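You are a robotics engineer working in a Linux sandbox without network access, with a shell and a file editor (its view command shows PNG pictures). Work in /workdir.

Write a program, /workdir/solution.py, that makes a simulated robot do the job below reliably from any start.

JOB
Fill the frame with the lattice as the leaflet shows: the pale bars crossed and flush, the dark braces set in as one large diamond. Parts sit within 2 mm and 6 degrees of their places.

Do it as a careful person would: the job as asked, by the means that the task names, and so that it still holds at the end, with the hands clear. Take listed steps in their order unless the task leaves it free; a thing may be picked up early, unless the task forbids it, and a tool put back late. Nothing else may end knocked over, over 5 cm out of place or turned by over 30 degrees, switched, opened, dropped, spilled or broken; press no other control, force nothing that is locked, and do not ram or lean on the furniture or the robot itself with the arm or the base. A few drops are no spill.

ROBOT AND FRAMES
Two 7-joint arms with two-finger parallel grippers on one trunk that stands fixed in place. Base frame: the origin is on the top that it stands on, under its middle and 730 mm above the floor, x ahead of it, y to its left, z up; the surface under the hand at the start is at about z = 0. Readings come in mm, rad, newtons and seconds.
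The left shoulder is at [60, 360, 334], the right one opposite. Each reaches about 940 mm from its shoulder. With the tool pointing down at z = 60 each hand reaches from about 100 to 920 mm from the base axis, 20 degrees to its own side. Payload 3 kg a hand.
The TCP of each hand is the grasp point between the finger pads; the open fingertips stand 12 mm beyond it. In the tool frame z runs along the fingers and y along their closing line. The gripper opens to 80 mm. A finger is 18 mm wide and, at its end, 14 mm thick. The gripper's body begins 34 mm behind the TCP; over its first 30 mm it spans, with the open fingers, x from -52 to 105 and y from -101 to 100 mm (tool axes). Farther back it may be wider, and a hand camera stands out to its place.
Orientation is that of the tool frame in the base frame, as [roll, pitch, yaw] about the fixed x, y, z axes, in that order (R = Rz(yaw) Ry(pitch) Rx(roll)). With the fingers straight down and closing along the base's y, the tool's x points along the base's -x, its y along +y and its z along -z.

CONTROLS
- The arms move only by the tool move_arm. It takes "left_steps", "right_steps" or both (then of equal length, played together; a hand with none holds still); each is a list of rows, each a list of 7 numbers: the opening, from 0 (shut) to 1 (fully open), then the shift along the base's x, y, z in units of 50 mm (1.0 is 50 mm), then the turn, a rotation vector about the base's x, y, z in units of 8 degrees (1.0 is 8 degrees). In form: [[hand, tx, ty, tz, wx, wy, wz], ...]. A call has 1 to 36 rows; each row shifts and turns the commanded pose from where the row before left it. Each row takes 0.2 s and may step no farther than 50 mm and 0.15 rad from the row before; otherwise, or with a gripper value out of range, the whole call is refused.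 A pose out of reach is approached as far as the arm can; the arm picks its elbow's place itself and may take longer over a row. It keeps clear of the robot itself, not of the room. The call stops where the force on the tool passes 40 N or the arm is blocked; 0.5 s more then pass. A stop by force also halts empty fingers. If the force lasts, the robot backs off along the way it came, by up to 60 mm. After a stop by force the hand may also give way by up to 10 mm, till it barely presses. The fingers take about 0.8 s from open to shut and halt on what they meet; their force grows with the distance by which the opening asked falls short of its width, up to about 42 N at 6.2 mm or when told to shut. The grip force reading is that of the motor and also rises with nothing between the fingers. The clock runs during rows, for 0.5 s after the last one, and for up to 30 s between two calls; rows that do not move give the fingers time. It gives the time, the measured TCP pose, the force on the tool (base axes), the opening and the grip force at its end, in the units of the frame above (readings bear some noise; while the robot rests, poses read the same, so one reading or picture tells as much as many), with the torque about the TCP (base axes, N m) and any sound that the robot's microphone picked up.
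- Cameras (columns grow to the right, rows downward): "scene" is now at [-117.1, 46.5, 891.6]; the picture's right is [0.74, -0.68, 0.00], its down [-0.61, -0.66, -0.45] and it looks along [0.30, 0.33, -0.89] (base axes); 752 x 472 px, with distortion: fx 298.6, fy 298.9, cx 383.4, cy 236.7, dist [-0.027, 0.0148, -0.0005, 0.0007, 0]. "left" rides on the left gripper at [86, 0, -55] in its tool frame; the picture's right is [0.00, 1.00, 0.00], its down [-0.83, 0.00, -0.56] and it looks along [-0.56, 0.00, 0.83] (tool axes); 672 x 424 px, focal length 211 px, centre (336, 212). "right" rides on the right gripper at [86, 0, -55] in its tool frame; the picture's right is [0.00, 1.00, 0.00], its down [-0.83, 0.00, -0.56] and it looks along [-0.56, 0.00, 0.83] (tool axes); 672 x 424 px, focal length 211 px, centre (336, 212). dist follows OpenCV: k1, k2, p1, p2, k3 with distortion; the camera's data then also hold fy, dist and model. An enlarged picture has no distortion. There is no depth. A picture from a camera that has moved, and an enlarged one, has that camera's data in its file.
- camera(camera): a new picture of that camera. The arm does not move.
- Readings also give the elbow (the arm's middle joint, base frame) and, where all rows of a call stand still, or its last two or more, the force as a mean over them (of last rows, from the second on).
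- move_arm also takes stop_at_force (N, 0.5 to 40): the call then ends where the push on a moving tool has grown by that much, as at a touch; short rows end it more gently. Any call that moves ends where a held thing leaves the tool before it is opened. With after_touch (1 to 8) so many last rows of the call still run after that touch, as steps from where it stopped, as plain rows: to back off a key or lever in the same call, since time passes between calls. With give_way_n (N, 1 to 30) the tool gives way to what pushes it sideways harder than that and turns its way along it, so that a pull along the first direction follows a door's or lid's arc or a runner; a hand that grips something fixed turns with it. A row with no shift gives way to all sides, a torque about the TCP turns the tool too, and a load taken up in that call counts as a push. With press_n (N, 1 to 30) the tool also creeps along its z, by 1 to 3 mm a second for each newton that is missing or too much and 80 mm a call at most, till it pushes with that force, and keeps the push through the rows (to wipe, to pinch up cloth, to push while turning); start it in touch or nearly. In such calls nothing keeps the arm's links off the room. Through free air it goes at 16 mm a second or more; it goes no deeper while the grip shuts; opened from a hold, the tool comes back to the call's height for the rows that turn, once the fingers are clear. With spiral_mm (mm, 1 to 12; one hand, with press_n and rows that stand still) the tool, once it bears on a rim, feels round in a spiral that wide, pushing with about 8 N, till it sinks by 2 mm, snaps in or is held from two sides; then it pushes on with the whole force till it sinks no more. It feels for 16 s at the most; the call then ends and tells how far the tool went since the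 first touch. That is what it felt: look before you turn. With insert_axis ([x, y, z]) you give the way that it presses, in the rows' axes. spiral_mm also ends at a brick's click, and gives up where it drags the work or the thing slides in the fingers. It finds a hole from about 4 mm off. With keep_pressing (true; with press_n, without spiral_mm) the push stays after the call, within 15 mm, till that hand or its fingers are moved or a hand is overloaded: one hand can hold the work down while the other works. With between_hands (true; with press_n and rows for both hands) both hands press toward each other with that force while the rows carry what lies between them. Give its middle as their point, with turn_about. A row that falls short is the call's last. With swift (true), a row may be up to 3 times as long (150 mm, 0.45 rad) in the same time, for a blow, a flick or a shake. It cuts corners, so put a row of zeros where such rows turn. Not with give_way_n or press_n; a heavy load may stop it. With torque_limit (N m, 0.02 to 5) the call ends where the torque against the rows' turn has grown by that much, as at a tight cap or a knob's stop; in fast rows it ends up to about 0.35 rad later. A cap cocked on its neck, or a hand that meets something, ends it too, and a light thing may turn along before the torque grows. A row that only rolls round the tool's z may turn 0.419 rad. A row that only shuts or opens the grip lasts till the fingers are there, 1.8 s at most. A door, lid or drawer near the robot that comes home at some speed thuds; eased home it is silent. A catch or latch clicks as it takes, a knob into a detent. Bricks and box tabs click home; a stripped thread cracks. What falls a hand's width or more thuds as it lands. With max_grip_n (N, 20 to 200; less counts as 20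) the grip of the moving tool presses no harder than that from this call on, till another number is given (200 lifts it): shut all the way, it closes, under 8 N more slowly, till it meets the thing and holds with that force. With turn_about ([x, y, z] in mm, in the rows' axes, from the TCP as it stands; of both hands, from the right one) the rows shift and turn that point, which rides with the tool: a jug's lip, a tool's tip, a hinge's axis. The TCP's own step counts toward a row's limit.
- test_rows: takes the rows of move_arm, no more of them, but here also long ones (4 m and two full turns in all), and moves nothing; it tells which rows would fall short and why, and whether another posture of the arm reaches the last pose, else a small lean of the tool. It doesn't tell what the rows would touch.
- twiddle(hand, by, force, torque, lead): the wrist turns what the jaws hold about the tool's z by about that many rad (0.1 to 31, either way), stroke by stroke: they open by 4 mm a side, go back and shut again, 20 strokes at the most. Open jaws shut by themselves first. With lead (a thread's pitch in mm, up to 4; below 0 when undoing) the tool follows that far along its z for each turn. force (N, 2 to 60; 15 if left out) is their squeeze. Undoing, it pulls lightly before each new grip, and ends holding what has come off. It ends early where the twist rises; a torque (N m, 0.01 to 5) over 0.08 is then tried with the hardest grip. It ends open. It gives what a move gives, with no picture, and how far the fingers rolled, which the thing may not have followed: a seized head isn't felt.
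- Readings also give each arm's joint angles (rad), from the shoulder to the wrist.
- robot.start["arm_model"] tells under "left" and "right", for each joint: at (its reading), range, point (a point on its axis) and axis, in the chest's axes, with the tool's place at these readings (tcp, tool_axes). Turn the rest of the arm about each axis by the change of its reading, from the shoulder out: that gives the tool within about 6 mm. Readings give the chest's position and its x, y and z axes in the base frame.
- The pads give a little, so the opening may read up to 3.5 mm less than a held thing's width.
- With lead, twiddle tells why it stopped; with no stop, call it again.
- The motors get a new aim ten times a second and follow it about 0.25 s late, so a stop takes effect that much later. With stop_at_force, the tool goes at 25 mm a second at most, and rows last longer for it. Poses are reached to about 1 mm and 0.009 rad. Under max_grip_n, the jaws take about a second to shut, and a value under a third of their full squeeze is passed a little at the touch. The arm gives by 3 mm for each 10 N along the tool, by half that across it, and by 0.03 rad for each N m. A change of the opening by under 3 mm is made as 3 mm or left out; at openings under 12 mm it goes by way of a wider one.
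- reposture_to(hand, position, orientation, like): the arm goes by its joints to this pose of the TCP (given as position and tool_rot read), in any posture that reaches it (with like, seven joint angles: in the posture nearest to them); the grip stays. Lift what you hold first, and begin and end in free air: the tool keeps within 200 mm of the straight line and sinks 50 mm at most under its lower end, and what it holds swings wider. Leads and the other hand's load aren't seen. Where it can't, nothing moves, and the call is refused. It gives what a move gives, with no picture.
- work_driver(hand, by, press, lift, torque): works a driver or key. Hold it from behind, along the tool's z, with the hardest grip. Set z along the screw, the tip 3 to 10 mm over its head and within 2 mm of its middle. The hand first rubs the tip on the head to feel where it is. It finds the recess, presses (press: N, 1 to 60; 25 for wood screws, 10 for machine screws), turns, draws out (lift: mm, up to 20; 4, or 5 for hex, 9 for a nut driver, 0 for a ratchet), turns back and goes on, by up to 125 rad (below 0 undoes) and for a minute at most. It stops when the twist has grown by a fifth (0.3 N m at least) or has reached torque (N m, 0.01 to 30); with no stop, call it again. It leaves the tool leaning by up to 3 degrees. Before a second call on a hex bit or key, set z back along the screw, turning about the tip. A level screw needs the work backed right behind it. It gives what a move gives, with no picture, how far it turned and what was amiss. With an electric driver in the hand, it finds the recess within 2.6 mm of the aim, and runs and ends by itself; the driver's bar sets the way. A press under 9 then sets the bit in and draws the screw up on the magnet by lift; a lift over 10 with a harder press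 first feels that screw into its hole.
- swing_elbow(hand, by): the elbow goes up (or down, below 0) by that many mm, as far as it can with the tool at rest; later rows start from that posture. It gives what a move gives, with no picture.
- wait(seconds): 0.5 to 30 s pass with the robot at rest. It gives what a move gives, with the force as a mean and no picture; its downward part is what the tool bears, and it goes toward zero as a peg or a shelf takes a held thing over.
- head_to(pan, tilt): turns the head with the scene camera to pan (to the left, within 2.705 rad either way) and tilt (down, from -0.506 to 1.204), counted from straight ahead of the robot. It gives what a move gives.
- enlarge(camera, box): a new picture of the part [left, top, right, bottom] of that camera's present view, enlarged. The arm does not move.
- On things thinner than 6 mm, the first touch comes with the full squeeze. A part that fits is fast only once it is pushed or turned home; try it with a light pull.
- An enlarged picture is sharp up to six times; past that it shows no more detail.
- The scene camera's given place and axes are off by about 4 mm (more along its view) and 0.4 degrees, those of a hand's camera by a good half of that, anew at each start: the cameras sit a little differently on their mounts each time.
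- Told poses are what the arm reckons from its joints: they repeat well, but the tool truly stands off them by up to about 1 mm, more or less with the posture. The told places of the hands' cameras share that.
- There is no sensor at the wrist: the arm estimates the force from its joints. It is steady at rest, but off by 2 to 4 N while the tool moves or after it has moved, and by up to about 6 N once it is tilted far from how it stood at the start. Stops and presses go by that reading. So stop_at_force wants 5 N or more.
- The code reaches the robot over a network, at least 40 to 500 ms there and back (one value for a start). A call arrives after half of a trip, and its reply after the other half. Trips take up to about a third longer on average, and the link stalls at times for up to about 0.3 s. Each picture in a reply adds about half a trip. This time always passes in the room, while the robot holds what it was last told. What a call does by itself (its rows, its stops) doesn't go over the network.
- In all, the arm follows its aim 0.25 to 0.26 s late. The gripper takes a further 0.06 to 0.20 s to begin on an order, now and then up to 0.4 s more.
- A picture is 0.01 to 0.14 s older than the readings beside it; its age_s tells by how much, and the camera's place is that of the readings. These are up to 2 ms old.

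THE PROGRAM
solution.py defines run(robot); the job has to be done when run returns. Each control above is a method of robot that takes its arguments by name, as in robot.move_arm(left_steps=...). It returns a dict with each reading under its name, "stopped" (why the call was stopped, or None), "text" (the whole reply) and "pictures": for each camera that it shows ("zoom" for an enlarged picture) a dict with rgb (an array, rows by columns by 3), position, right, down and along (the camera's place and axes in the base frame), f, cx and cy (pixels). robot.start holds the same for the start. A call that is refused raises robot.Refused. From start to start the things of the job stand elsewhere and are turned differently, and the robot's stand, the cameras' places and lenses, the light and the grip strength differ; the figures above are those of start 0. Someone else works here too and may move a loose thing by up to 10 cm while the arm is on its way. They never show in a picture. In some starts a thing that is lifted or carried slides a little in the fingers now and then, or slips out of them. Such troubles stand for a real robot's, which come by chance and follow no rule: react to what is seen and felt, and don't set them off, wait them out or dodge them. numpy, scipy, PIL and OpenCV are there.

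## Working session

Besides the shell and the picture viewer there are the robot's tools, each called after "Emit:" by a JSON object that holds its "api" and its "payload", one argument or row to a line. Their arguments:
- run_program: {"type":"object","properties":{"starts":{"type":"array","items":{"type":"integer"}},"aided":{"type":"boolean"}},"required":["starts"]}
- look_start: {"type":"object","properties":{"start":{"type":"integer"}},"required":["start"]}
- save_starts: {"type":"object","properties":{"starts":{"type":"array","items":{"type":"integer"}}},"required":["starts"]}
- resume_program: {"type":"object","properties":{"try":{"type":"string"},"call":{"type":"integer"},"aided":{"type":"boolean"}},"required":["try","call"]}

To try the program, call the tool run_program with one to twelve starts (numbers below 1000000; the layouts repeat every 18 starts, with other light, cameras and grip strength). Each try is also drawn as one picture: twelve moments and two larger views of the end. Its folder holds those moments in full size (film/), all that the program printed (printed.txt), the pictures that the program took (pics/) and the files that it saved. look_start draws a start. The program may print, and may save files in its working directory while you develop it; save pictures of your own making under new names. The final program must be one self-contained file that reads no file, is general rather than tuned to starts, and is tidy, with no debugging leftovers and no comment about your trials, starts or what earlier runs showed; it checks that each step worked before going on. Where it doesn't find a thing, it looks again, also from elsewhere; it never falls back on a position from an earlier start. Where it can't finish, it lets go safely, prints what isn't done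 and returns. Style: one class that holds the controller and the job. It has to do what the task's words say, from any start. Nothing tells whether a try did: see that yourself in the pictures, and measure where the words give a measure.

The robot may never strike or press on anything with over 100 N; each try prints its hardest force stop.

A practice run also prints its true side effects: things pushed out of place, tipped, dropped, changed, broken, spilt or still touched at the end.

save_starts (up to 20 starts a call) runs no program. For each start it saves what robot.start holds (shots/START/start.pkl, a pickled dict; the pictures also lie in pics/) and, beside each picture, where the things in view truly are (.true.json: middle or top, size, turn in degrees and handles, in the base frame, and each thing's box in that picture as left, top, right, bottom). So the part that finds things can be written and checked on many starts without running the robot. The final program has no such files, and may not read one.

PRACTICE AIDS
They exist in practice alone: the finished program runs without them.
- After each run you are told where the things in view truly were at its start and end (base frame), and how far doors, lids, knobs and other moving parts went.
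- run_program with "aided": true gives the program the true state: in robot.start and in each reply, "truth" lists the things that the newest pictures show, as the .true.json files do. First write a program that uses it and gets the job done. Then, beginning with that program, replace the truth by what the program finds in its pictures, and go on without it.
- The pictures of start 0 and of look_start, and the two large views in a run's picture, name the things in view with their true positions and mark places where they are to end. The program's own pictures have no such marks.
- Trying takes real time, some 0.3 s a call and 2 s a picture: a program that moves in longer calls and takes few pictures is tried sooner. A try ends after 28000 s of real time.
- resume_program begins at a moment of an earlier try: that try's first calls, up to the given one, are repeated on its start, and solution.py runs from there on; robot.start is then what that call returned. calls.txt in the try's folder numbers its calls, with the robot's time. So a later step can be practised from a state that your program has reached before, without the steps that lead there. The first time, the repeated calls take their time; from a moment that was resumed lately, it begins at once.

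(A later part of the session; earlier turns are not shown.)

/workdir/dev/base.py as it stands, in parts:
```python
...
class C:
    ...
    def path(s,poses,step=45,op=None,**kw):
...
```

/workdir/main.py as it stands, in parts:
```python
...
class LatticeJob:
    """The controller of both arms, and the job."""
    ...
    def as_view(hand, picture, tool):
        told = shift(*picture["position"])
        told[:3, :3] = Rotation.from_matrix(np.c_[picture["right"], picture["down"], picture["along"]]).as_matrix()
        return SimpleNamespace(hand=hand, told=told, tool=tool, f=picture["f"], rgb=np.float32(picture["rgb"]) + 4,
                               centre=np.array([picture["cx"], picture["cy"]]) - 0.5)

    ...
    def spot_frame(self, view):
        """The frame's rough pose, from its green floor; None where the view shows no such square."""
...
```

Emit:
{"api": "run_program", "payload": {
  "starts": [0,1,2,5,7,11,14,15,16],
  "aided": true
}}

```text
start 0: the program ran to its end; ended at 84 s after 55 calls; force stops 0; side effects: none; picture: runs/015_start0/film.png
truly, at the start (base frame, mm): notched bar middle [202.0, 612.0, 19.0], turned 46.0 degrees; notched bar middle [292.0, 670.0, 19.0], turned -90.0 degrees; notched bar middle [334.0, 670.0, 19.0], turned -90.0 degrees; notched bar middle [376.0, 670.0, 19.0], turned -90.0 degrees; notched bar middle [418.0, 670.0, 19.0], turned -90.0 degrees; notched bar middle [460.0, 670.0, 19.0], turned -90.0 degrees; pointed brace middle [224.0, 170.0, 19.0], turned 175.0 degrees; pointed brace middle [402.0, 239.0, 19.0], turned 13.0 degrees; pointed brace middle [501.0, 425.0, 19.0], turned 13.0 degrees; pointed brace middle [492.0, 340.0, 19.0], turned 9.0 degrees; pointed brace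 middle [219.0, 247.0, 19.0], turned 0.0 degrees; pointed brace middle [527.0, 139.0, 8.0], turned -57.0 degrees; pointed brace middle [336.0, 23.0, 19.0], turned 171.0 degrees; pointed brace middle [482.0, 167.0, 19.0], turned -180.0 degrees; lattice frame middle [343.0, 400.0, 20.0], turned -90.0 degrees; lattice panel parts board middle [355.0, 400.0, 8.0], turned -90.0 degrees
truly, at the end (base frame, mm): notched bar middle [202.0, 612.0, 19.0], turned 46.0 degrees; notched bar middle [292.0, 670.0, 19.0], turned -90.0 degrees; notched bar middle [334.0, 670.0, 19.0], turned -90.0 degrees; notched bar middle [376.0, 670.0, 19.0], turned -90.0 degrees; notched bar middle [418.0, 670.0, 19.0], turned -90.0 degrees; notched bar middle [460.0, 670.0, 19.0], turned -90.0 degrees; pointed brace middle [224.0, 170.0, 19.0], turned 175.0 degrees; pointed brace middle [402.0, 239.0, 19.0], turned 13.0 degrees; pointed brace middle [501.0, 425.0, 19.0], turned 13.0 degrees; pointed brace middle [492.0, 340.0, 19.0], turned 9.0 degrees; pointed brace middle [219.0, 247.0, 19.0], turned 0.0 degrees; pointed brace middle [527.0, 139.0, 8.0], turned -57.0 degrees; pointed brace middle [336.0, 23.0, 19.0], turned 171.0 degrees; pointed brace middle [482.0, 167.0, 19.0], turned -180.0 degrees; lattice frame middle [343.0, 400.0, 20.0], turned -90.0 degrees; lattice panel parts board middle [355.0, 400.0, 8.0], turned -90.0 degrees

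start 1: the program ran to its end; ended at 95 s after 60 calls; force stops 0; side effects: none; picture: runs/015_start1/film.png
truly, at the start (base frame, mm): notched bar middle [284.0, 620.0, 19.0], turned -90.0 degrees; notched bar middle [326.0, 620.0, 19.0], turned -90.0 degrees; notched bar middle [368.0, 620.0, 19.0], turned -90.0 degrees; notched bar middle [410.0, 620.0, 19.0], turned -90.0 degrees; pointed brace middle [299.0, -24.0, 19.0], turned 10.0 degrees; pointed brace middle [333.0, 175.0, 19.0], turned 23.0 degrees; pointed brace middle [472.0, 366.0, 3.0], turned -84.0 degrees; pointed brace middle [473.0, 253.0, 8.0], turned -79.0 degrees; pointed brace middle [283.0, 88.0, 19.0], turned 81.0 degrees; pointed brace middle [403.0, 85.0, 19.0], turned 172.0 degrees; pointed brace middle [433.0, 24.0, 19.0], turned -121.0 degrees; pointed brace middle [175.0, 197.0, 19.0], turned 13.0 degrees; lattice panel leaflet middle [604.0, 342.0, 133.0], turned -90.0 degrees; lattice frame middle [293.0, 350.0, 20.0], turned -90.0 degrees; lattice panel parts board middle [305.0, 350.0, 8.0], turned -90.0 degrees
truly, at the end (base frame, mm): notched bar middle [202.0, 586.0, 19.0], turned 86.0 degrees; notched bar middle [242.0, 620.0, 19.0], turned -90.0 degrees; notched bar middle [284.0, 620.0, 19.0], turned -90.0 degrees; notched bar middle [326.0, 620.0, 19.0], turned -90.0 degrees; notched bar middle [368.0, 620.0, 19.0], turned -90.0 degrees; notched bar middle [410.0, 620.0, 19.0], turned -90.0 degrees; pointed brace middle [299.0, -24.0, 19.0], turned 10.0 degrees; pointed brace middle [333.0, 175.0, 19.0], turned 23.0 degrees; pointed brace middle [472.0, 366.0, 3.0], turned -84.0 degrees; pointed brace middle [473.0, 253.0, 8.0], turned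 -79.0 degrees; pointed brace middle [283.0, 88.0, 19.0], turned 81.0 degrees; pointed brace middle [403.0, 85.0, 19.0], turned 172.0 degrees; pointed brace middle [433.0, 24.0, 19.0], turned -121.0 degrees; pointed brace middle [175.0, 197.0, 19.0], turned 13.0 degrees; lattice frame middle [293.0, 350.0, 20.0], turned -90.0 degrees; lattice panel parts board middle [305.0, 350.0, 8.0], turned -90.0 degrees

start 2: the program ran to its end; ended at 84 s after 54 calls; force stops 0; side effects: none; picture: runs/015_start2/film.png
truly, at the start (base frame, mm): notched bar middle [301.0, 127.0, 19.0], turned -179.0 degrees; notched bar middle [178.0, 344.0, 3.0], turned -83.0 degrees; notched bar middle [250.0, 179.0, 19.0], turned -174.0 degrees; notched bar middle [376.0, 270.0, 19.0], turned -90.0 degrees; notched bar middle [418.0, 270.0, 19.0], turned -90.0 degrees; notched bar middle [460.0, 270.0, 19.0], turned -90.0 degrees; pointed brace middle [405.0, -252.0, 19.0], turned 161.0 degrees; pointed brace middle [346.0, -151.0, 19.0], turned 178.0 degrees; pointed brace middle [429.0, -145.0, 19.0], turned -151.0 degrees; pointed brace middle [491.0, -116.0, 19.0], turned -64.0 degrees; pointed brace middle [228.0, -368.0, 19.0], turned -167.0 degrees; pointed brace middle [394.0, -373.0, 19.0], turned -23.0 degrees; pointed brace middle [227.0, -216.0, 19.0], turned 119.0 degrees; pointed brace middle [487.0, -385.0, 19.0], turned 14.0 degrees; lattice panel leaflet middle [633.0, -19.0, 133.0], turned -92.0 degrees; split spindle middle [316.0, -585.0, 82.0], turned 10.0 degrees
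truly, at the end (base frame, mm): notched bar middle [301.0, 127.0, 19.0], turned -179.0 degrees; notched bar middle [178.0, 344.0, 3.0], turned -83.0 degrees; notched bar middle [250.0, 179.0, 19.0], turned -174.0 degrees; notched bar middle [376.0, 270.0, 19.0], turned -90.0 degrees; notched bar middle [418.0, 270.0, 19.0], turned -90.0 degrees; notched bar middle [460.0, 270.0, 19.0], turned -90.0 degrees; pointed brace middle [405.0, -252.0, 19.0], turned 161.0 degrees; pointed brace middle [346.0, -151.0, 19.0], turned 178.0 degrees; pointed brace middle [429.0, -145.0, 19.0], turned -151.0 degrees; pointed brace middle [491.0, -116.0, 19.0], turned -64.0 degrees; pointed brace middle [228.0, -368.0, 19.0], turned -167.0 degrees; pointed brace middle [394.0, -373.0, 19.0], turned -23.0 degrees; pointed brace middle [227.0, -216.0, 19.0], turned 119.0 degrees; pointed brace middle [487.0, -385.0, 19.0], turned 14.0 degrees; split spindle middle [316.0, -585.0, 82.0], turned 10.0 degrees; split spindle middle [264.0, -585.0, 82.0], turned -90.0 degrees

start 5: the program ran to its end; ended at 87 s after 55 calls; force stops 0; side effects: none; picture: runs/015_start5/film.png
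truly, at the start (base frame, mm): notched bar middle [228.0, 246.0, 19.0], turned -75.0 degrees; notched bar middle [292.0, 170.0, 19.0], turned -90.0 degrees; notched bar middle [334.0, 170.0, 19.0], turned -90.0 degrees; notched bar middle [376.0, 170.0, 19.0], turned -90.0 degrees; notched bar middle [418.0, 170.0, 19.0], turned -90.0 degrees; notched bar middle [460.0, 170.0, 19.0], turned -90.0 degrees; pointed brace middle [530.0, -476.0, 3.0], turned -111.0 degrees; pointed brace middle [349.0, -246.0, 19.0], turned -23.0 degrees; pointed brace middle [505.0, -30.0, 19.0], turned 82.0 degrees; pointed brace middle [518.0, -193.0, 8.0], turned -83.0 degrees; pointed brace middle [219.0, -327.0, 19.0], turned 127.0 degrees; pointed brace middle [285.0, -472.0, 19.0], turned -104.0 degrees; pointed brace middle [349.0, -368.0, 19.0], turned 144.0 degrees; lattice panel leaflet middle [641.0, -22.0, 133.0], turned -90.0 degrees; lattice panel parts board middle [355.0, -100.0, 8.0], turned -90.0 degrees; lattice frame middle [343.0, -100.0, 20.0], turned -90.0 degrees
truly, at the end (base frame, mm): notched bar middle [228.0, 246.0, 19.0], turned -75.0 degrees; notched bar middle [292.0, 170.0, 19.0], turned -90.0 degrees; notched bar middle [334.0, 170.0, 19.0], turned -90.0 degrees; notched bar middle [376.0, 170.0, 19.0], turned -90.0 degrees; notched bar middle [418.0, 170.0, 19.0], turned -90.0 degrees; notched bar middle [460.0, 170.0, 19.0], turned -90.0 degrees; pointed brace middle [530.0, -476.0, 3.0], turned -111.0 degrees; pointed brace middle [349.0, -246.0, 19.0], turned -23.0 degrees; pointed brace middle [505.0, -30.0, 19.0], turned 82.0 degrees; pointed brace middle [518.0, -193.0, 8.0], turned -83.0 degrees; pointed brace middle [219.0, -327.0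, 19.0], turned 127.0 degrees; pointed brace middle [285.0, -472.0, 19.0], turned -104.0 degrees; pointed brace middle [349.0, -368.0, 19.0], turned 144.0 degrees; pointed brace middle [211.0, -480.0, 19.0], turned 169.0 degrees; split spindle middle [316.0, -685.0, 82.0], turned 10.0 degrees; split spindle middle [264.0, -685.0, 82.0], turned -90.0 degrees

start 7: the program ran to its end; ended at 104 s after 54 calls; force stops 0; side effects: none; picture: runs/015_start7/film.png
truly, at the start (base frame, mm): notched bar middle [292.0, 470.0, 19.0], turned -90.0 degrees; notched bar middle [376.0, 470.0, 19.0], turned -90.0 degrees; notched bar middle [418.0, 470.0, 19.0], turned -90.0 degrees; notched bar middle [460.0, 470.0, 19.0], turned -90.0 degrees; pointed brace middle [238.0, -122.0, 19.0], turned -79.0 degrees; pointed brace middle [326.0, 61.0, 19.0], turned -21.0 degrees; pointed brace middle [498.0, 96.0, 19.0], turned -90.0 degrees; pointed brace middle [465.0, 50.0, 19.0], turned -73.0 degrees; pointed brace middle [197.0, -11.0, 8.0], turned 91.0 degrees; pointed brace middle [192.0, 89.0, 16.0], turned -1.0 degrees; pointed brace middle [323.0, -201.0, 16.0], turned -92.0 degrees; pointed brace middle [237.0, -209.0, 9.0], turned -121.0 degrees; lattice panel leaflet middle [636.0, 186.0, 133.0], turned -87.0 degrees
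truly, at the end (base frame, mm): notched bar middle [250.0, 470.0, 19.0], turned -90.0 degrees; notched bar middle [292.0, 470.0, 19.0], turned -90.0 degrees; notched bar middle [178.0, 517.0, 9.0], turned 106.0 degrees; notched bar middle [376.0, 470.0, 19.0], turned -90.0 degrees; notched bar middle [418.0, 470.0, 19.0], turned -90.0 degrees; notched bar middle [460.0, 470.0, 19.0], turned -90.0 degrees; pointed brace middle [238.0, -122.0, 19.0], turned -79.0 degrees; pointed brace middle [326.0, 61.0, 19.0], turned -21.0 degrees; pointed brace middle [498.0, 96.0, 19.0], turned -90.0 degrees; pointed brace middle [465.0, 50.0, 19.0], turned -73.0 degrees; pointed brace middle [197.0, -11.0, 8.0], turned 91.0 degrees; pointed brace middle [192.0, 89.0, 16.0], turned -1.0 degrees; pointed brace middle [323.0, -201.0, 16.0], turned -92.0 degrees; pointed brace middle [237.0, -209.0, 9.0], turned -121.0 degrees; lattice frame middle [343.0, 200.0, 20.0], turned -90.0 degrees; lattice panel parts board middle [355.0, 200.0, 8.0], turned -90.0 degrees

start 11: the program ran to its end; ended at 88 s after 54 calls; force stops 0; side effects: none; picture: runs/015_start11/film.png
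truly, at the start (base frame, mm): notched bar middle [186.0, 294.0, 10.0], turned 73.0 degrees; notched bar middle [292.0, 270.0, 19.0], turned -90.0 degrees; notched bar middle [334.0, 270.0, 19.0], turned -90.0 degrees; notched bar middle [376.0, 270.0, 19.0], turned -90.0 degrees; notched bar middle [418.0, 270.0, 19.0], turned -90.0 degrees; notched bar middle [460.0, 270.0, 19.0], turned -90.0 degrees; pointed brace middle [323.0, -403.0, 15.0], turned 95.0 degrees; pointed brace middle [369.0, -152.0, 19.0], turned -169.0 degrees; pointed brace middle [525.0, -200.0, 3.0], turned 96.0 degrees; pointed brace middle [503.0, -68.0, 19.0], turned 70.0 degrees; pointed brace middle [407.0, -386.0, 19.0], turned 5.0 degrees; pointed brace middle [247.0, -388.0, 19.0], turned 41.0 degrees; pointed brace middle [268.0, -168.0, 19.0], turned -121.0 degrees; pointed brace middle [302.0, -247.0, 19.0], turned -155.0 degrees; lattice panel leaflet middle [640.0, 0.0, 133.0], turned -90.0 degrees; lattice frame middle [343.0, 0.0, 20.0], turned -90.0 degrees
truly, at the end (base frame, mm): notched bar middle [186.0, 294.0, 10.0], turned 73.0 degrees; notched bar middle [292.0, 270.0, 19.0], turned -90.0 degrees; notched bar middle [334.0, 270.0, 19.0], turned -90.0 degrees; notched bar middle [376.0, 270.0, 19.0], turned -90.0 degrees; notched bar middle [418.0, 270.0, 19.0], turned -90.0 degrees; notched bar middle [460.0, 270.0, 19.0], turned -90.0 degrees; pointed brace middle [323.0, -403.0, 15.0], turned 95.0 degrees; pointed brace middle [369.0, -152.0, 19.0], turned -169.0 degrees; pointed brace middle [525.0, -200.0, 3.0], turned 96.0 degrees; pointed brace middle [503.0, -68.0, 19.0], turned 70.0 degrees; pointed brace middle [407.0, -386.0, 19.0], turned 5.0 degrees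; pointed brace middle [247.0, -388.0, 19.0], turned 41.0 degrees; pointed brace middle [268.0, -168.0, 19.0], turned -121.0 degrees; pointed brace middle [302.0, -247.0, 19.0], turned -155.0 degrees; split spindle middle [316.0, -585.0, 82.0], turned 10.0 degrees; split spindle middle [264.0, -585.0, 82.0], turned -90.0 degrees

start 14: the program ran to its end; ended at 99 s after 54 calls; force stops 0; side effects: none; picture: runs/015_start14/film.png
truly, at the start (base frame, mm): notched bar middle [201.0, 279.0, 19.0], turned 92.0 degrees; notched bar middle [292.0, 270.0, 19.0], turned -90.0 degrees; notched bar middle [334.0, 270.0, 19.0], turned -90.0 degrees; notched bar middle [376.0, 270.0, 19.0], turned -90.0 degrees; notched bar middle [418.0, 270.0, 19.0], turned -90.0 degrees; notched bar middle [460.0, 270.0, 19.0], turned -90.0 degrees; pointed brace middle [249.0, -385.0, 19.0], turned 139.0 degrees; pointed brace middle [506.0, 19.0, 19.0], turned 133.0 degrees; pointed brace middle [495.0, -194.0, 19.0], turned 153.0 degrees; pointed brace middle [491.0, -74.0, 19.0], turned -164.0 degrees; pointed brace middle [327.0, -338.0, 19.0], turned 28.0 degrees; pointed brace middle [539.0, -234.0, 3.0], turned 111.0 degrees; pointed brace middle [188.0, -144.0, 9.0], turned -138.0 degrees; pointed brace middle [315.0, -165.0, 19.0], turned 68.0 degrees; lattice panel leaflet middle [640.0, 0.0, 133.0], turned -90.0 degrees; lattice frame middle [343.0, 0.0, 20.0], turned -90.0 degrees
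truly, at the end (base frame, mm): notched bar middle [201.0, 279.0, 19.0], turned 92.0 degrees; notched bar middle [292.0, 270.0, 19.0], turned -90.0 degrees; notched bar middle [334.0, 270.0, 19.0], turned -90.0 degrees; notched bar middle [376.0, 270.0, 19.0], turned -90.0 degrees; notched bar middle [418.0, 270.0, 19.0], turned -90.0 degrees; notched bar middle [460.0, 270.0, 19.0], turned -90.0 degrees; pointed brace middle [249.0, -385.0, 19.0], turned 139.0 degrees; pointed brace middle [506.0, 19.0, 19.0], turned 133.0 degrees; pointed brace middle [495.0, -194.0, 19.0], turned 153.0 degrees; pointed brace middle [491.0, -74.0, 19.0], turned -164.0 degrees; pointed brace middle [327.0, -338.0, 19.0], turned 28.0 degrees; pointed brace middle [539.0, -234.0, 3.0], turned 111.0 degrees; pointed brace middle [188.0, -144.0, 9.0], turned -138.0 degrees; pointed brace middle [315.0, -165.0, 19.0], turned 68.0 degrees; split spindle middle [316.0, -585.0, 82.0], turned 10.0 degrees; split spindle middle [264.0, -585.0, 82.0], turned -90.0 degrees

start 15: the program ran to its end; ended at 81 s after 54 calls; force stops 0; side effects: none; picture: runs/015_start15/film.png
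truly, at the start (base frame, mm): notched bar middle [250.0, 370.0, 19.0], turned -90.0 degrees; notched bar middle [195.0, 356.0, 8.0], turned -91.0 degrees; notched bar middle [334.0, 370.0, 19.0], turned -90.0 degrees; notched bar middle [376.0, 370.0, 19.0], turned -90.0 degrees; notched bar middle [418.0, 370.0, 19.0], turned -90.0 degrees; notched bar middle [460.0, 370.0, 19.0], turned -90.0 degrees; pointed brace middle [189.0, 40.0, 8.0], turned -97.0 degrees; pointed brace middle [477.0, -84.0, 19.0], turned 59.0 degrees; pointed brace middle [326.0, -67.0, 19.0], turned -27.0 degrees; pointed brace middle [492.0, 95.0, 19.0], turned -118.0 degrees; pointed brace middle [486.0, -256.0, 19.0], turned -113.0 degrees; pointed brace middle [534.0, -174.0, 3.0], turned 52.0 degrees; pointed brace middle [178.0, -233.0, 3.0], turned 111.0 degrees; pointed brace middle [310.0, -262.0, 19.0], turned -117.0 degrees; lattice panel leaflet middle [639.0, 132.0, 133.0], turned -90.0 degrees
truly, at the end (base frame, mm): notched bar middle [250.0, 370.0, 19.0], turned -90.0 degrees; notched bar middle [195.0, 356.0, 8.0], turned -91.0 degrees; notched bar middle [334.0, 370.0, 19.0], turned -90.0 degrees; notched bar middle [376.0, 370.0, 19.0], turned -90.0 degrees; notched bar middle [418.0, 370.0, 19.0], turned -90.0 degrees; notched bar middle [460.0, 370.0, 19.0], turned -90.0 degrees; pointed brace middle [189.0, 40.0, 8.0], turned -97.0 degrees; pointed brace middle [477.0, -84.0, 19.0], turned 59.0 degrees; pointed brace middle [326.0, -67.0, 19.0], turned -27.0 degrees; pointed brace middle [492.0, 95.0, 19.0], turned -118.0 degrees; pointed brace middle [486.0, -256.0, 19.0], turned -113.0 degrees; pointed brace middle [534.0, -174.0, 3.0], turned 52.0 degrees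; pointed brace middle [178.0, -233.0, 3.0], turned 111.0 degrees; pointed brace middle [310.0, -262.0, 19.0], turned -117.0 degrees; split spindle middle [316.0, -485.0, 82.0], turned 10.0 degrees; split spindle middle [264.0, -485.0, 82.0], turned -90.0 degrees

start 16: the program ran to its end; ended at 83 s after 54 calls; force stops 0; side effects: none; picture: runs/015_start16/film.png
truly, at the start (base frame, mm): notched bar middle [334.0, 470.0, 19.0], turned -90.0 degrees; notched bar middle [376.0, 470.0, 19.0], turned -90.0 degrees; notched bar middle [418.0, 470.0, 19.0], turned -90.0 degrees; notched bar middle [460.0, 470.0, 19.0], turned -90.0 degrees; pointed brace middle [189.0, 174.0, 3.0], turned -84.0 degrees; pointed brace middle [323.0, 42.0, 19.0], turned -47.0 degrees; pointed brace middle [482.0, 142.0, 19.0], turned -87.0 degrees; pointed brace middle [403.0, 67.0, 19.0], turned 14.0 degrees; pointed brace middle [403.0, -182.0, 19.0], turned 18.0 degrees; pointed brace middle [308.0, -208.0, 3.0], turned 17.0 degrees; pointed brace middle [226.0, -68.0, 19.0], turned 85.0 degrees; pointed brace middle [469.0, -167.0, 19.0], turned -95.0 degrees; lattice panel leaflet middle [637.0, 178.0, 133.0], turned -87.0 degrees; lattice panel parts board middle [355.0, 200.0, 8.0], turned -90.0 degrees; lattice frame middle [343.0, 200.0, 20.0], turned -90.0 degrees
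truly, at the end (base frame, mm): notched bar middle [250.0, 470.0, 19.0], turned -90.0 degrees; notched bar middle [177.0, 470.0, 9.0], turned 69.0 degrees; notched bar middle [334.0, 470.0, 19.0], turned -90.0 degrees; notched bar middle [376.0, 470.0, 19.0], turned -90.0 degrees; notched bar middle [418.0, 470.0, 19.0], turned -90.0 degrees; notched bar middle [460.0, 470.0, 19.0], turned -90.0 degrees; pointed brace middle [189.0, 174.0, 3.0], turned -84.0 degrees; pointed brace middle [323.0, 42.0, 19.0], turned -47.0 degrees; pointed brace middle [482.0, 142.0, 19.0], turned -87.0 degrees; pointed brace middle [403.0, 67.0, 19.0], turned 14.0 degrees; pointed brace middle [403.0, -182.0, 19.0], turned 18.0 degrees; pointed brace middle [308.0, -208.0, 3.0], turned 17.0 degrees; pointed brace middle [226.0, -68.0, 19.0], turned 85.0 degrees; pointed brace middle [469.0, -167.0, 19.0], turned -95.0 degrees; lattice frame middle [343.0, 200.0, 20.0], turned -90.0 degrees; lattice panel parts board middle [355.0, 200.0, 8.0], turned -90.0 degrees
```

```bash
cd /workdir; ls runs/015_start0; cat runs/015_start0/log.txt runs/015_start5/log.txt | sed 's/np.float64//g' | cut -c1-220
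```

```text
calls.txt
data.pkl
film
film.png
log.txt
pics
printed.txt
solution.py
left True [242.9, 749.7, 379.6] 4.1
right True [241.6, -749.9, 379.8] 9.4
wide True 15.1
[340. 406.   0.   0.   0.   0.]
cal left -120 True 20.8 [-0.134, -0.379, -0.035, 2.854, -0.014, 0.668, -2.876]
cal left -40 True 24.6 [-0.367, -0.387, 0.227, 2.854, 0.141, 0.668, -1.585]
cal left 40 True 28.3 [-0.597, -0.419, 0.487, 2.848, 0.304, 0.688, -0.304]
cal left 120 True 32.0 [-0.827, -0.483, 0.747, 2.833, 0.487, 0.738, 0.958]
sur 6 [((0.01), 'left', -90), ((0.11), 'right', 90), ((inf), 'left', 90), ((inf), 'right', -90)] True 38.2 [-0.007, 0.417, 1.079, 2.162, -0.562, 1.166, -0.155]
sur 5 [((0.03), 'left', -90), ((0.11), 'right', 90), ((0.44), 'left', 90), ((inf), 'right', -90)] True 41.3 [-0.445, 0.113, 1.211, 2.417, -0.419, 0.97, -0.506]
sur 4 [((0.29), 'left', -90), ((inf), 'left', 90), ((inf), 'right', 90), ((inf), 'right', -90)] True 43.6 [-0.185, -0.492, 0.887, 2.855, 0.141, 0.813, -1.079]
sur 3 [((0.27), 'left', 90), ((0.33), 'left', -90), ((inf), 'right', 90), ((inf), 'right', -90)] True 50.0 [-1.077, -0.283, 0.682, 2.733, 0.635, 0.888, 0.675]
sur 2 [((0.19), 'left', 90), ((inf), 'left', -90), ((inf), 'right', 90), ((inf), 'right', -90)] True 52.4 [-1.306, -0.166, 0.515, 2.641, 0.389, 0.932, 0.489]
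sur 1 [((0.11), 'left', 90), ((0.19), 'left', -90), ((inf), 'right', 90), ((inf), 'right', -90)] True 54.8 [-1.368, 0.239, 0.485, 2.185, 0.115, 1.011, 0.62]
sur 0 [((0.1), 'left', 90), ((0.12), 'left', -90), ((inf), 'right', 90), ((inf), 'right', -90)] True 57.1 [-1.452, 0.445, 0.38, 1.866, -0.009, 1.159, 0.497]
cal right -120 True 72.8 [0.707, 0.799, 0.705, 1.417, -0.543, 1.124, 1.588]
cal right -40 True 76.5 [0.59, 0.89, 0.899, 1.407, -0.716, 1.187, 0.272]
cal right 40 True 80.2 [0.503, 1.007, 1.082, 1.391, -0.895, 1.271, -1.058]
cal right 120 True 84.0 [0.452, 1.114, 1.225, 1.381, -1.049, 1.353, -2.405]
left True [241.5, 749.6, 379.7] 5.5
right True [241.5, -749.9, 380.0] 10.2
wide True 15.2
[ 338.2 -105.4    0.     0.     0.    -0.9]
cal left -120 True 22.9 [0.063, 0.286, 0.983, 2.222, -0.337, 0.784, -2.646]
cal left -40 True 27.0 [0.267, 0.222, 0.771, 2.227, -0.215, 0.763, -1.335]
cal left 40 True 31.0 [0.44, 0.194, 0.597, 2.227, -0.152, 0.761, 0.019]
cal left 120 True 35.0 [0.586, 0.175, 0.449, 2.232, -0.112, 0.75, 1.391]
sur 4 [((0.1), 'left', -90), ((0.28), 'right', 90), ((inf), 'left', 90), ((inf), 'right', -90)] True 39.7 [0.93, 1.007, 0.536, 0.953, -0.527, 1.611, -0.185]
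sur 3 [((0.0), 'left', -90), ((0.12), 'right', 90), ((0.29), 'right', -90), ((inf), 'left', 90)] True 42.4 [0.567, 0.651, 0.602, 1.604, -0.504, 1.335, -0.239]
sur 2 [((0.01), 'left', -90), ((0.1), 'right', 90), ((0.55), 'left', 90), ((inf), 'right', -90)] True 45.2 [0.347, 0.229, 0.686, 2.213, -0.351, 1.072, -0.307]
sur 1 [((0.03), 'left', -90), ((0.11), 'right', 90), ((0.46), 'left', 90), ((inf), 'right', -90)] True 47.8 [0.173, 0.016, 0.579, 2.452, -0.309, 0.932, -0.599]
sur 0 [((0.33), 'left', -90), ((inf), 'left', 90), ((inf), 'right', 90), ((inf), 'right', -90)] True 50.5 [0.185, -0.398, 0.442, 2.876, -0.148, 0.819, -0.876]
cal right -120 True 61.6 [-0.288, -0.572, 1.115, 2.728, 0.717, 0.831, 0.787]
cal right -40 True 65.7 [-0.038, -0.407, 0.845, 2.754, 0.469, 0.723, -0.431]
cal right 40 True 69.7 [0.202, -0.335, 0.581, 2.763, 0.291, 0.684, -1.696]
cal right 120 True 73.7 [0.415, -0.304, 0.353, 2.77, 0.166, 0.665, -2.998]
sur 5 [((0.24), 'right', -90), ((0.36), 'right', 90), ((inf), 'left', 90), ((inf), 'left', -90)] True 84.2 [-0.819, -0.318, 0.538, 2.793, 0.651, 0.85, 0.77]
sur 6 [((0.15), 'right', -90), ((0.8), 'left', 90), ((inf), 'left', -90), ((inf), 'right', 90)] True 86.9 [-1.023, -0.248, 0.312, 2.74, 0.408, 0.908, 0.548]
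```

```bash
cd /workdir; cat > dev/lib.py <<'E'
import sys,pickle,time,numpy as np,json,glob,re,importlib
sys.path.insert(0,'/workdir')
np.set_printoptions(suppress=True,precision=2,linewidth=170)
from main import *
from PIL import Image, ImageDraw
def sheet(ims,cols,w=None,name='/tmp/a.png'):
    ims=[Image.fromarray(np.uint8(np.clip(i,0,255))).convert('RGB') for i in ims]
    if w: ims=[i.resize((w,int(i.height*w/i.width)),Image.LANCZOS) for i in ims]
    W=max(i.width for i in ims); H=max(i.height for i in ims)
    im=Image.new('RGB',(cols*W,-(-len(ims)//cols)*H))
    for k,i in enumerate(ims): im.paste(i,((k%cols)*W,(k//cols)*H))
    im.save(name)
def load(s,run='015'):
    st=pickle.load(open(f'/workdir/shots/{s%18}/start.pkl','rb'))
    J=LatticeJob(SimpleNamespace(start=st))
    D=pickle.load(open(f'/workdir/runs/{run}_start{s}/data.pkl','rb'))
    for d in D: d['view']=J.as_view(d['hand'],d['pic'],d['tool'])
    T={(t['name'],tuple(t['centre'])):t for d in D for t in (d['truth'] or [])}
    return J,D,list(T.values())
E
python3 - <<'E'
exec(open('/workdir/dev/lib.py').read())
J,D,T=load(14)
sheet([d['pic']['rgb'] for d in D if d['tag']=='sur']+[d['pic']['rgb'] for d in D if d['tag']=='cal'][:2],3,600)
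E
```

```text
(no output)
```

View /tmp/a.png

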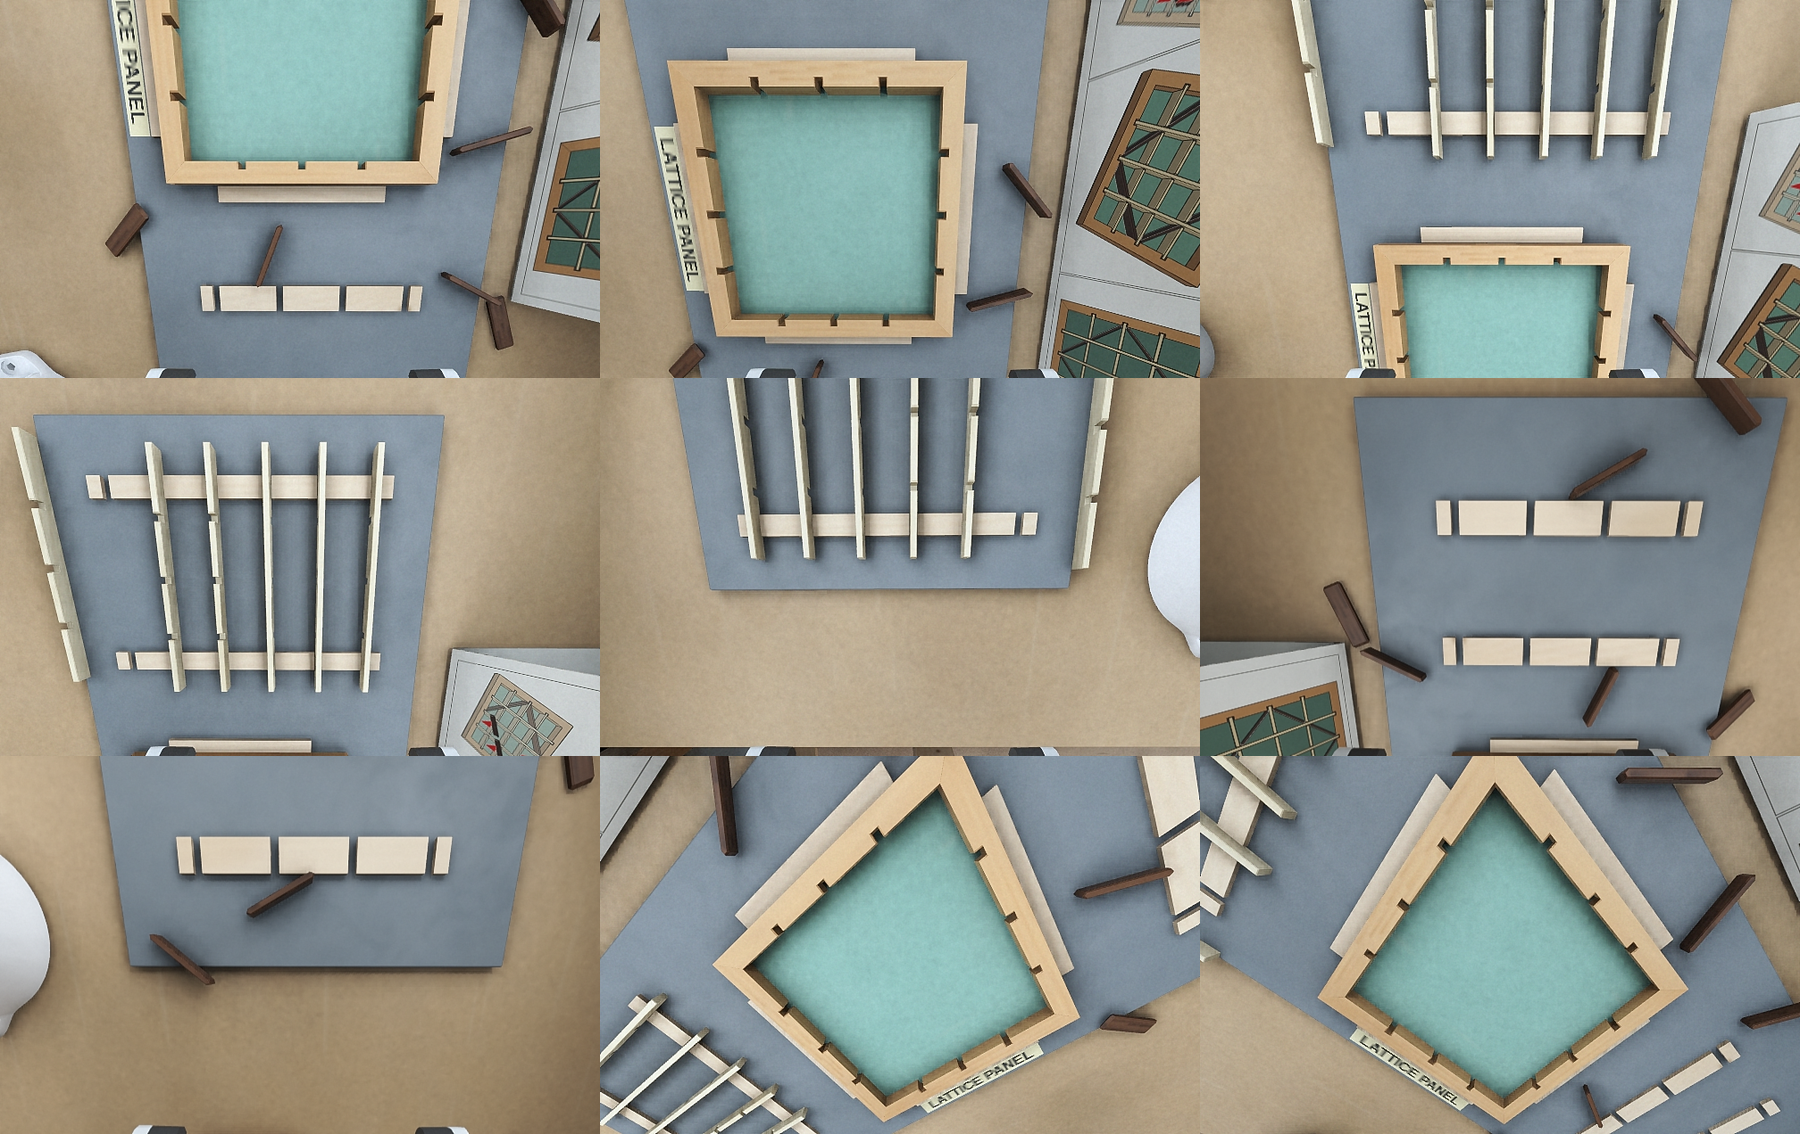

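```bash
cd /workdir; python3 - <<'E'
exec(open('/workdir/dev/lib.py').read())
ims=[]
for s in (0,1,2,5,7,11,15,16):
    J,D,T=load(s)
    S=[d for d in D if d['tag']=='sur']
    fy=J.spot_frame(D[0]['view'])[1,3]
    for dy in (260,-260):
        ims.append(min(S,key=lambda d:abs(d['pic']['position'][1]-fy-dy))['pic']['rgb'])
sheet(ims,4,470)
E
```

```text
(no output)
```

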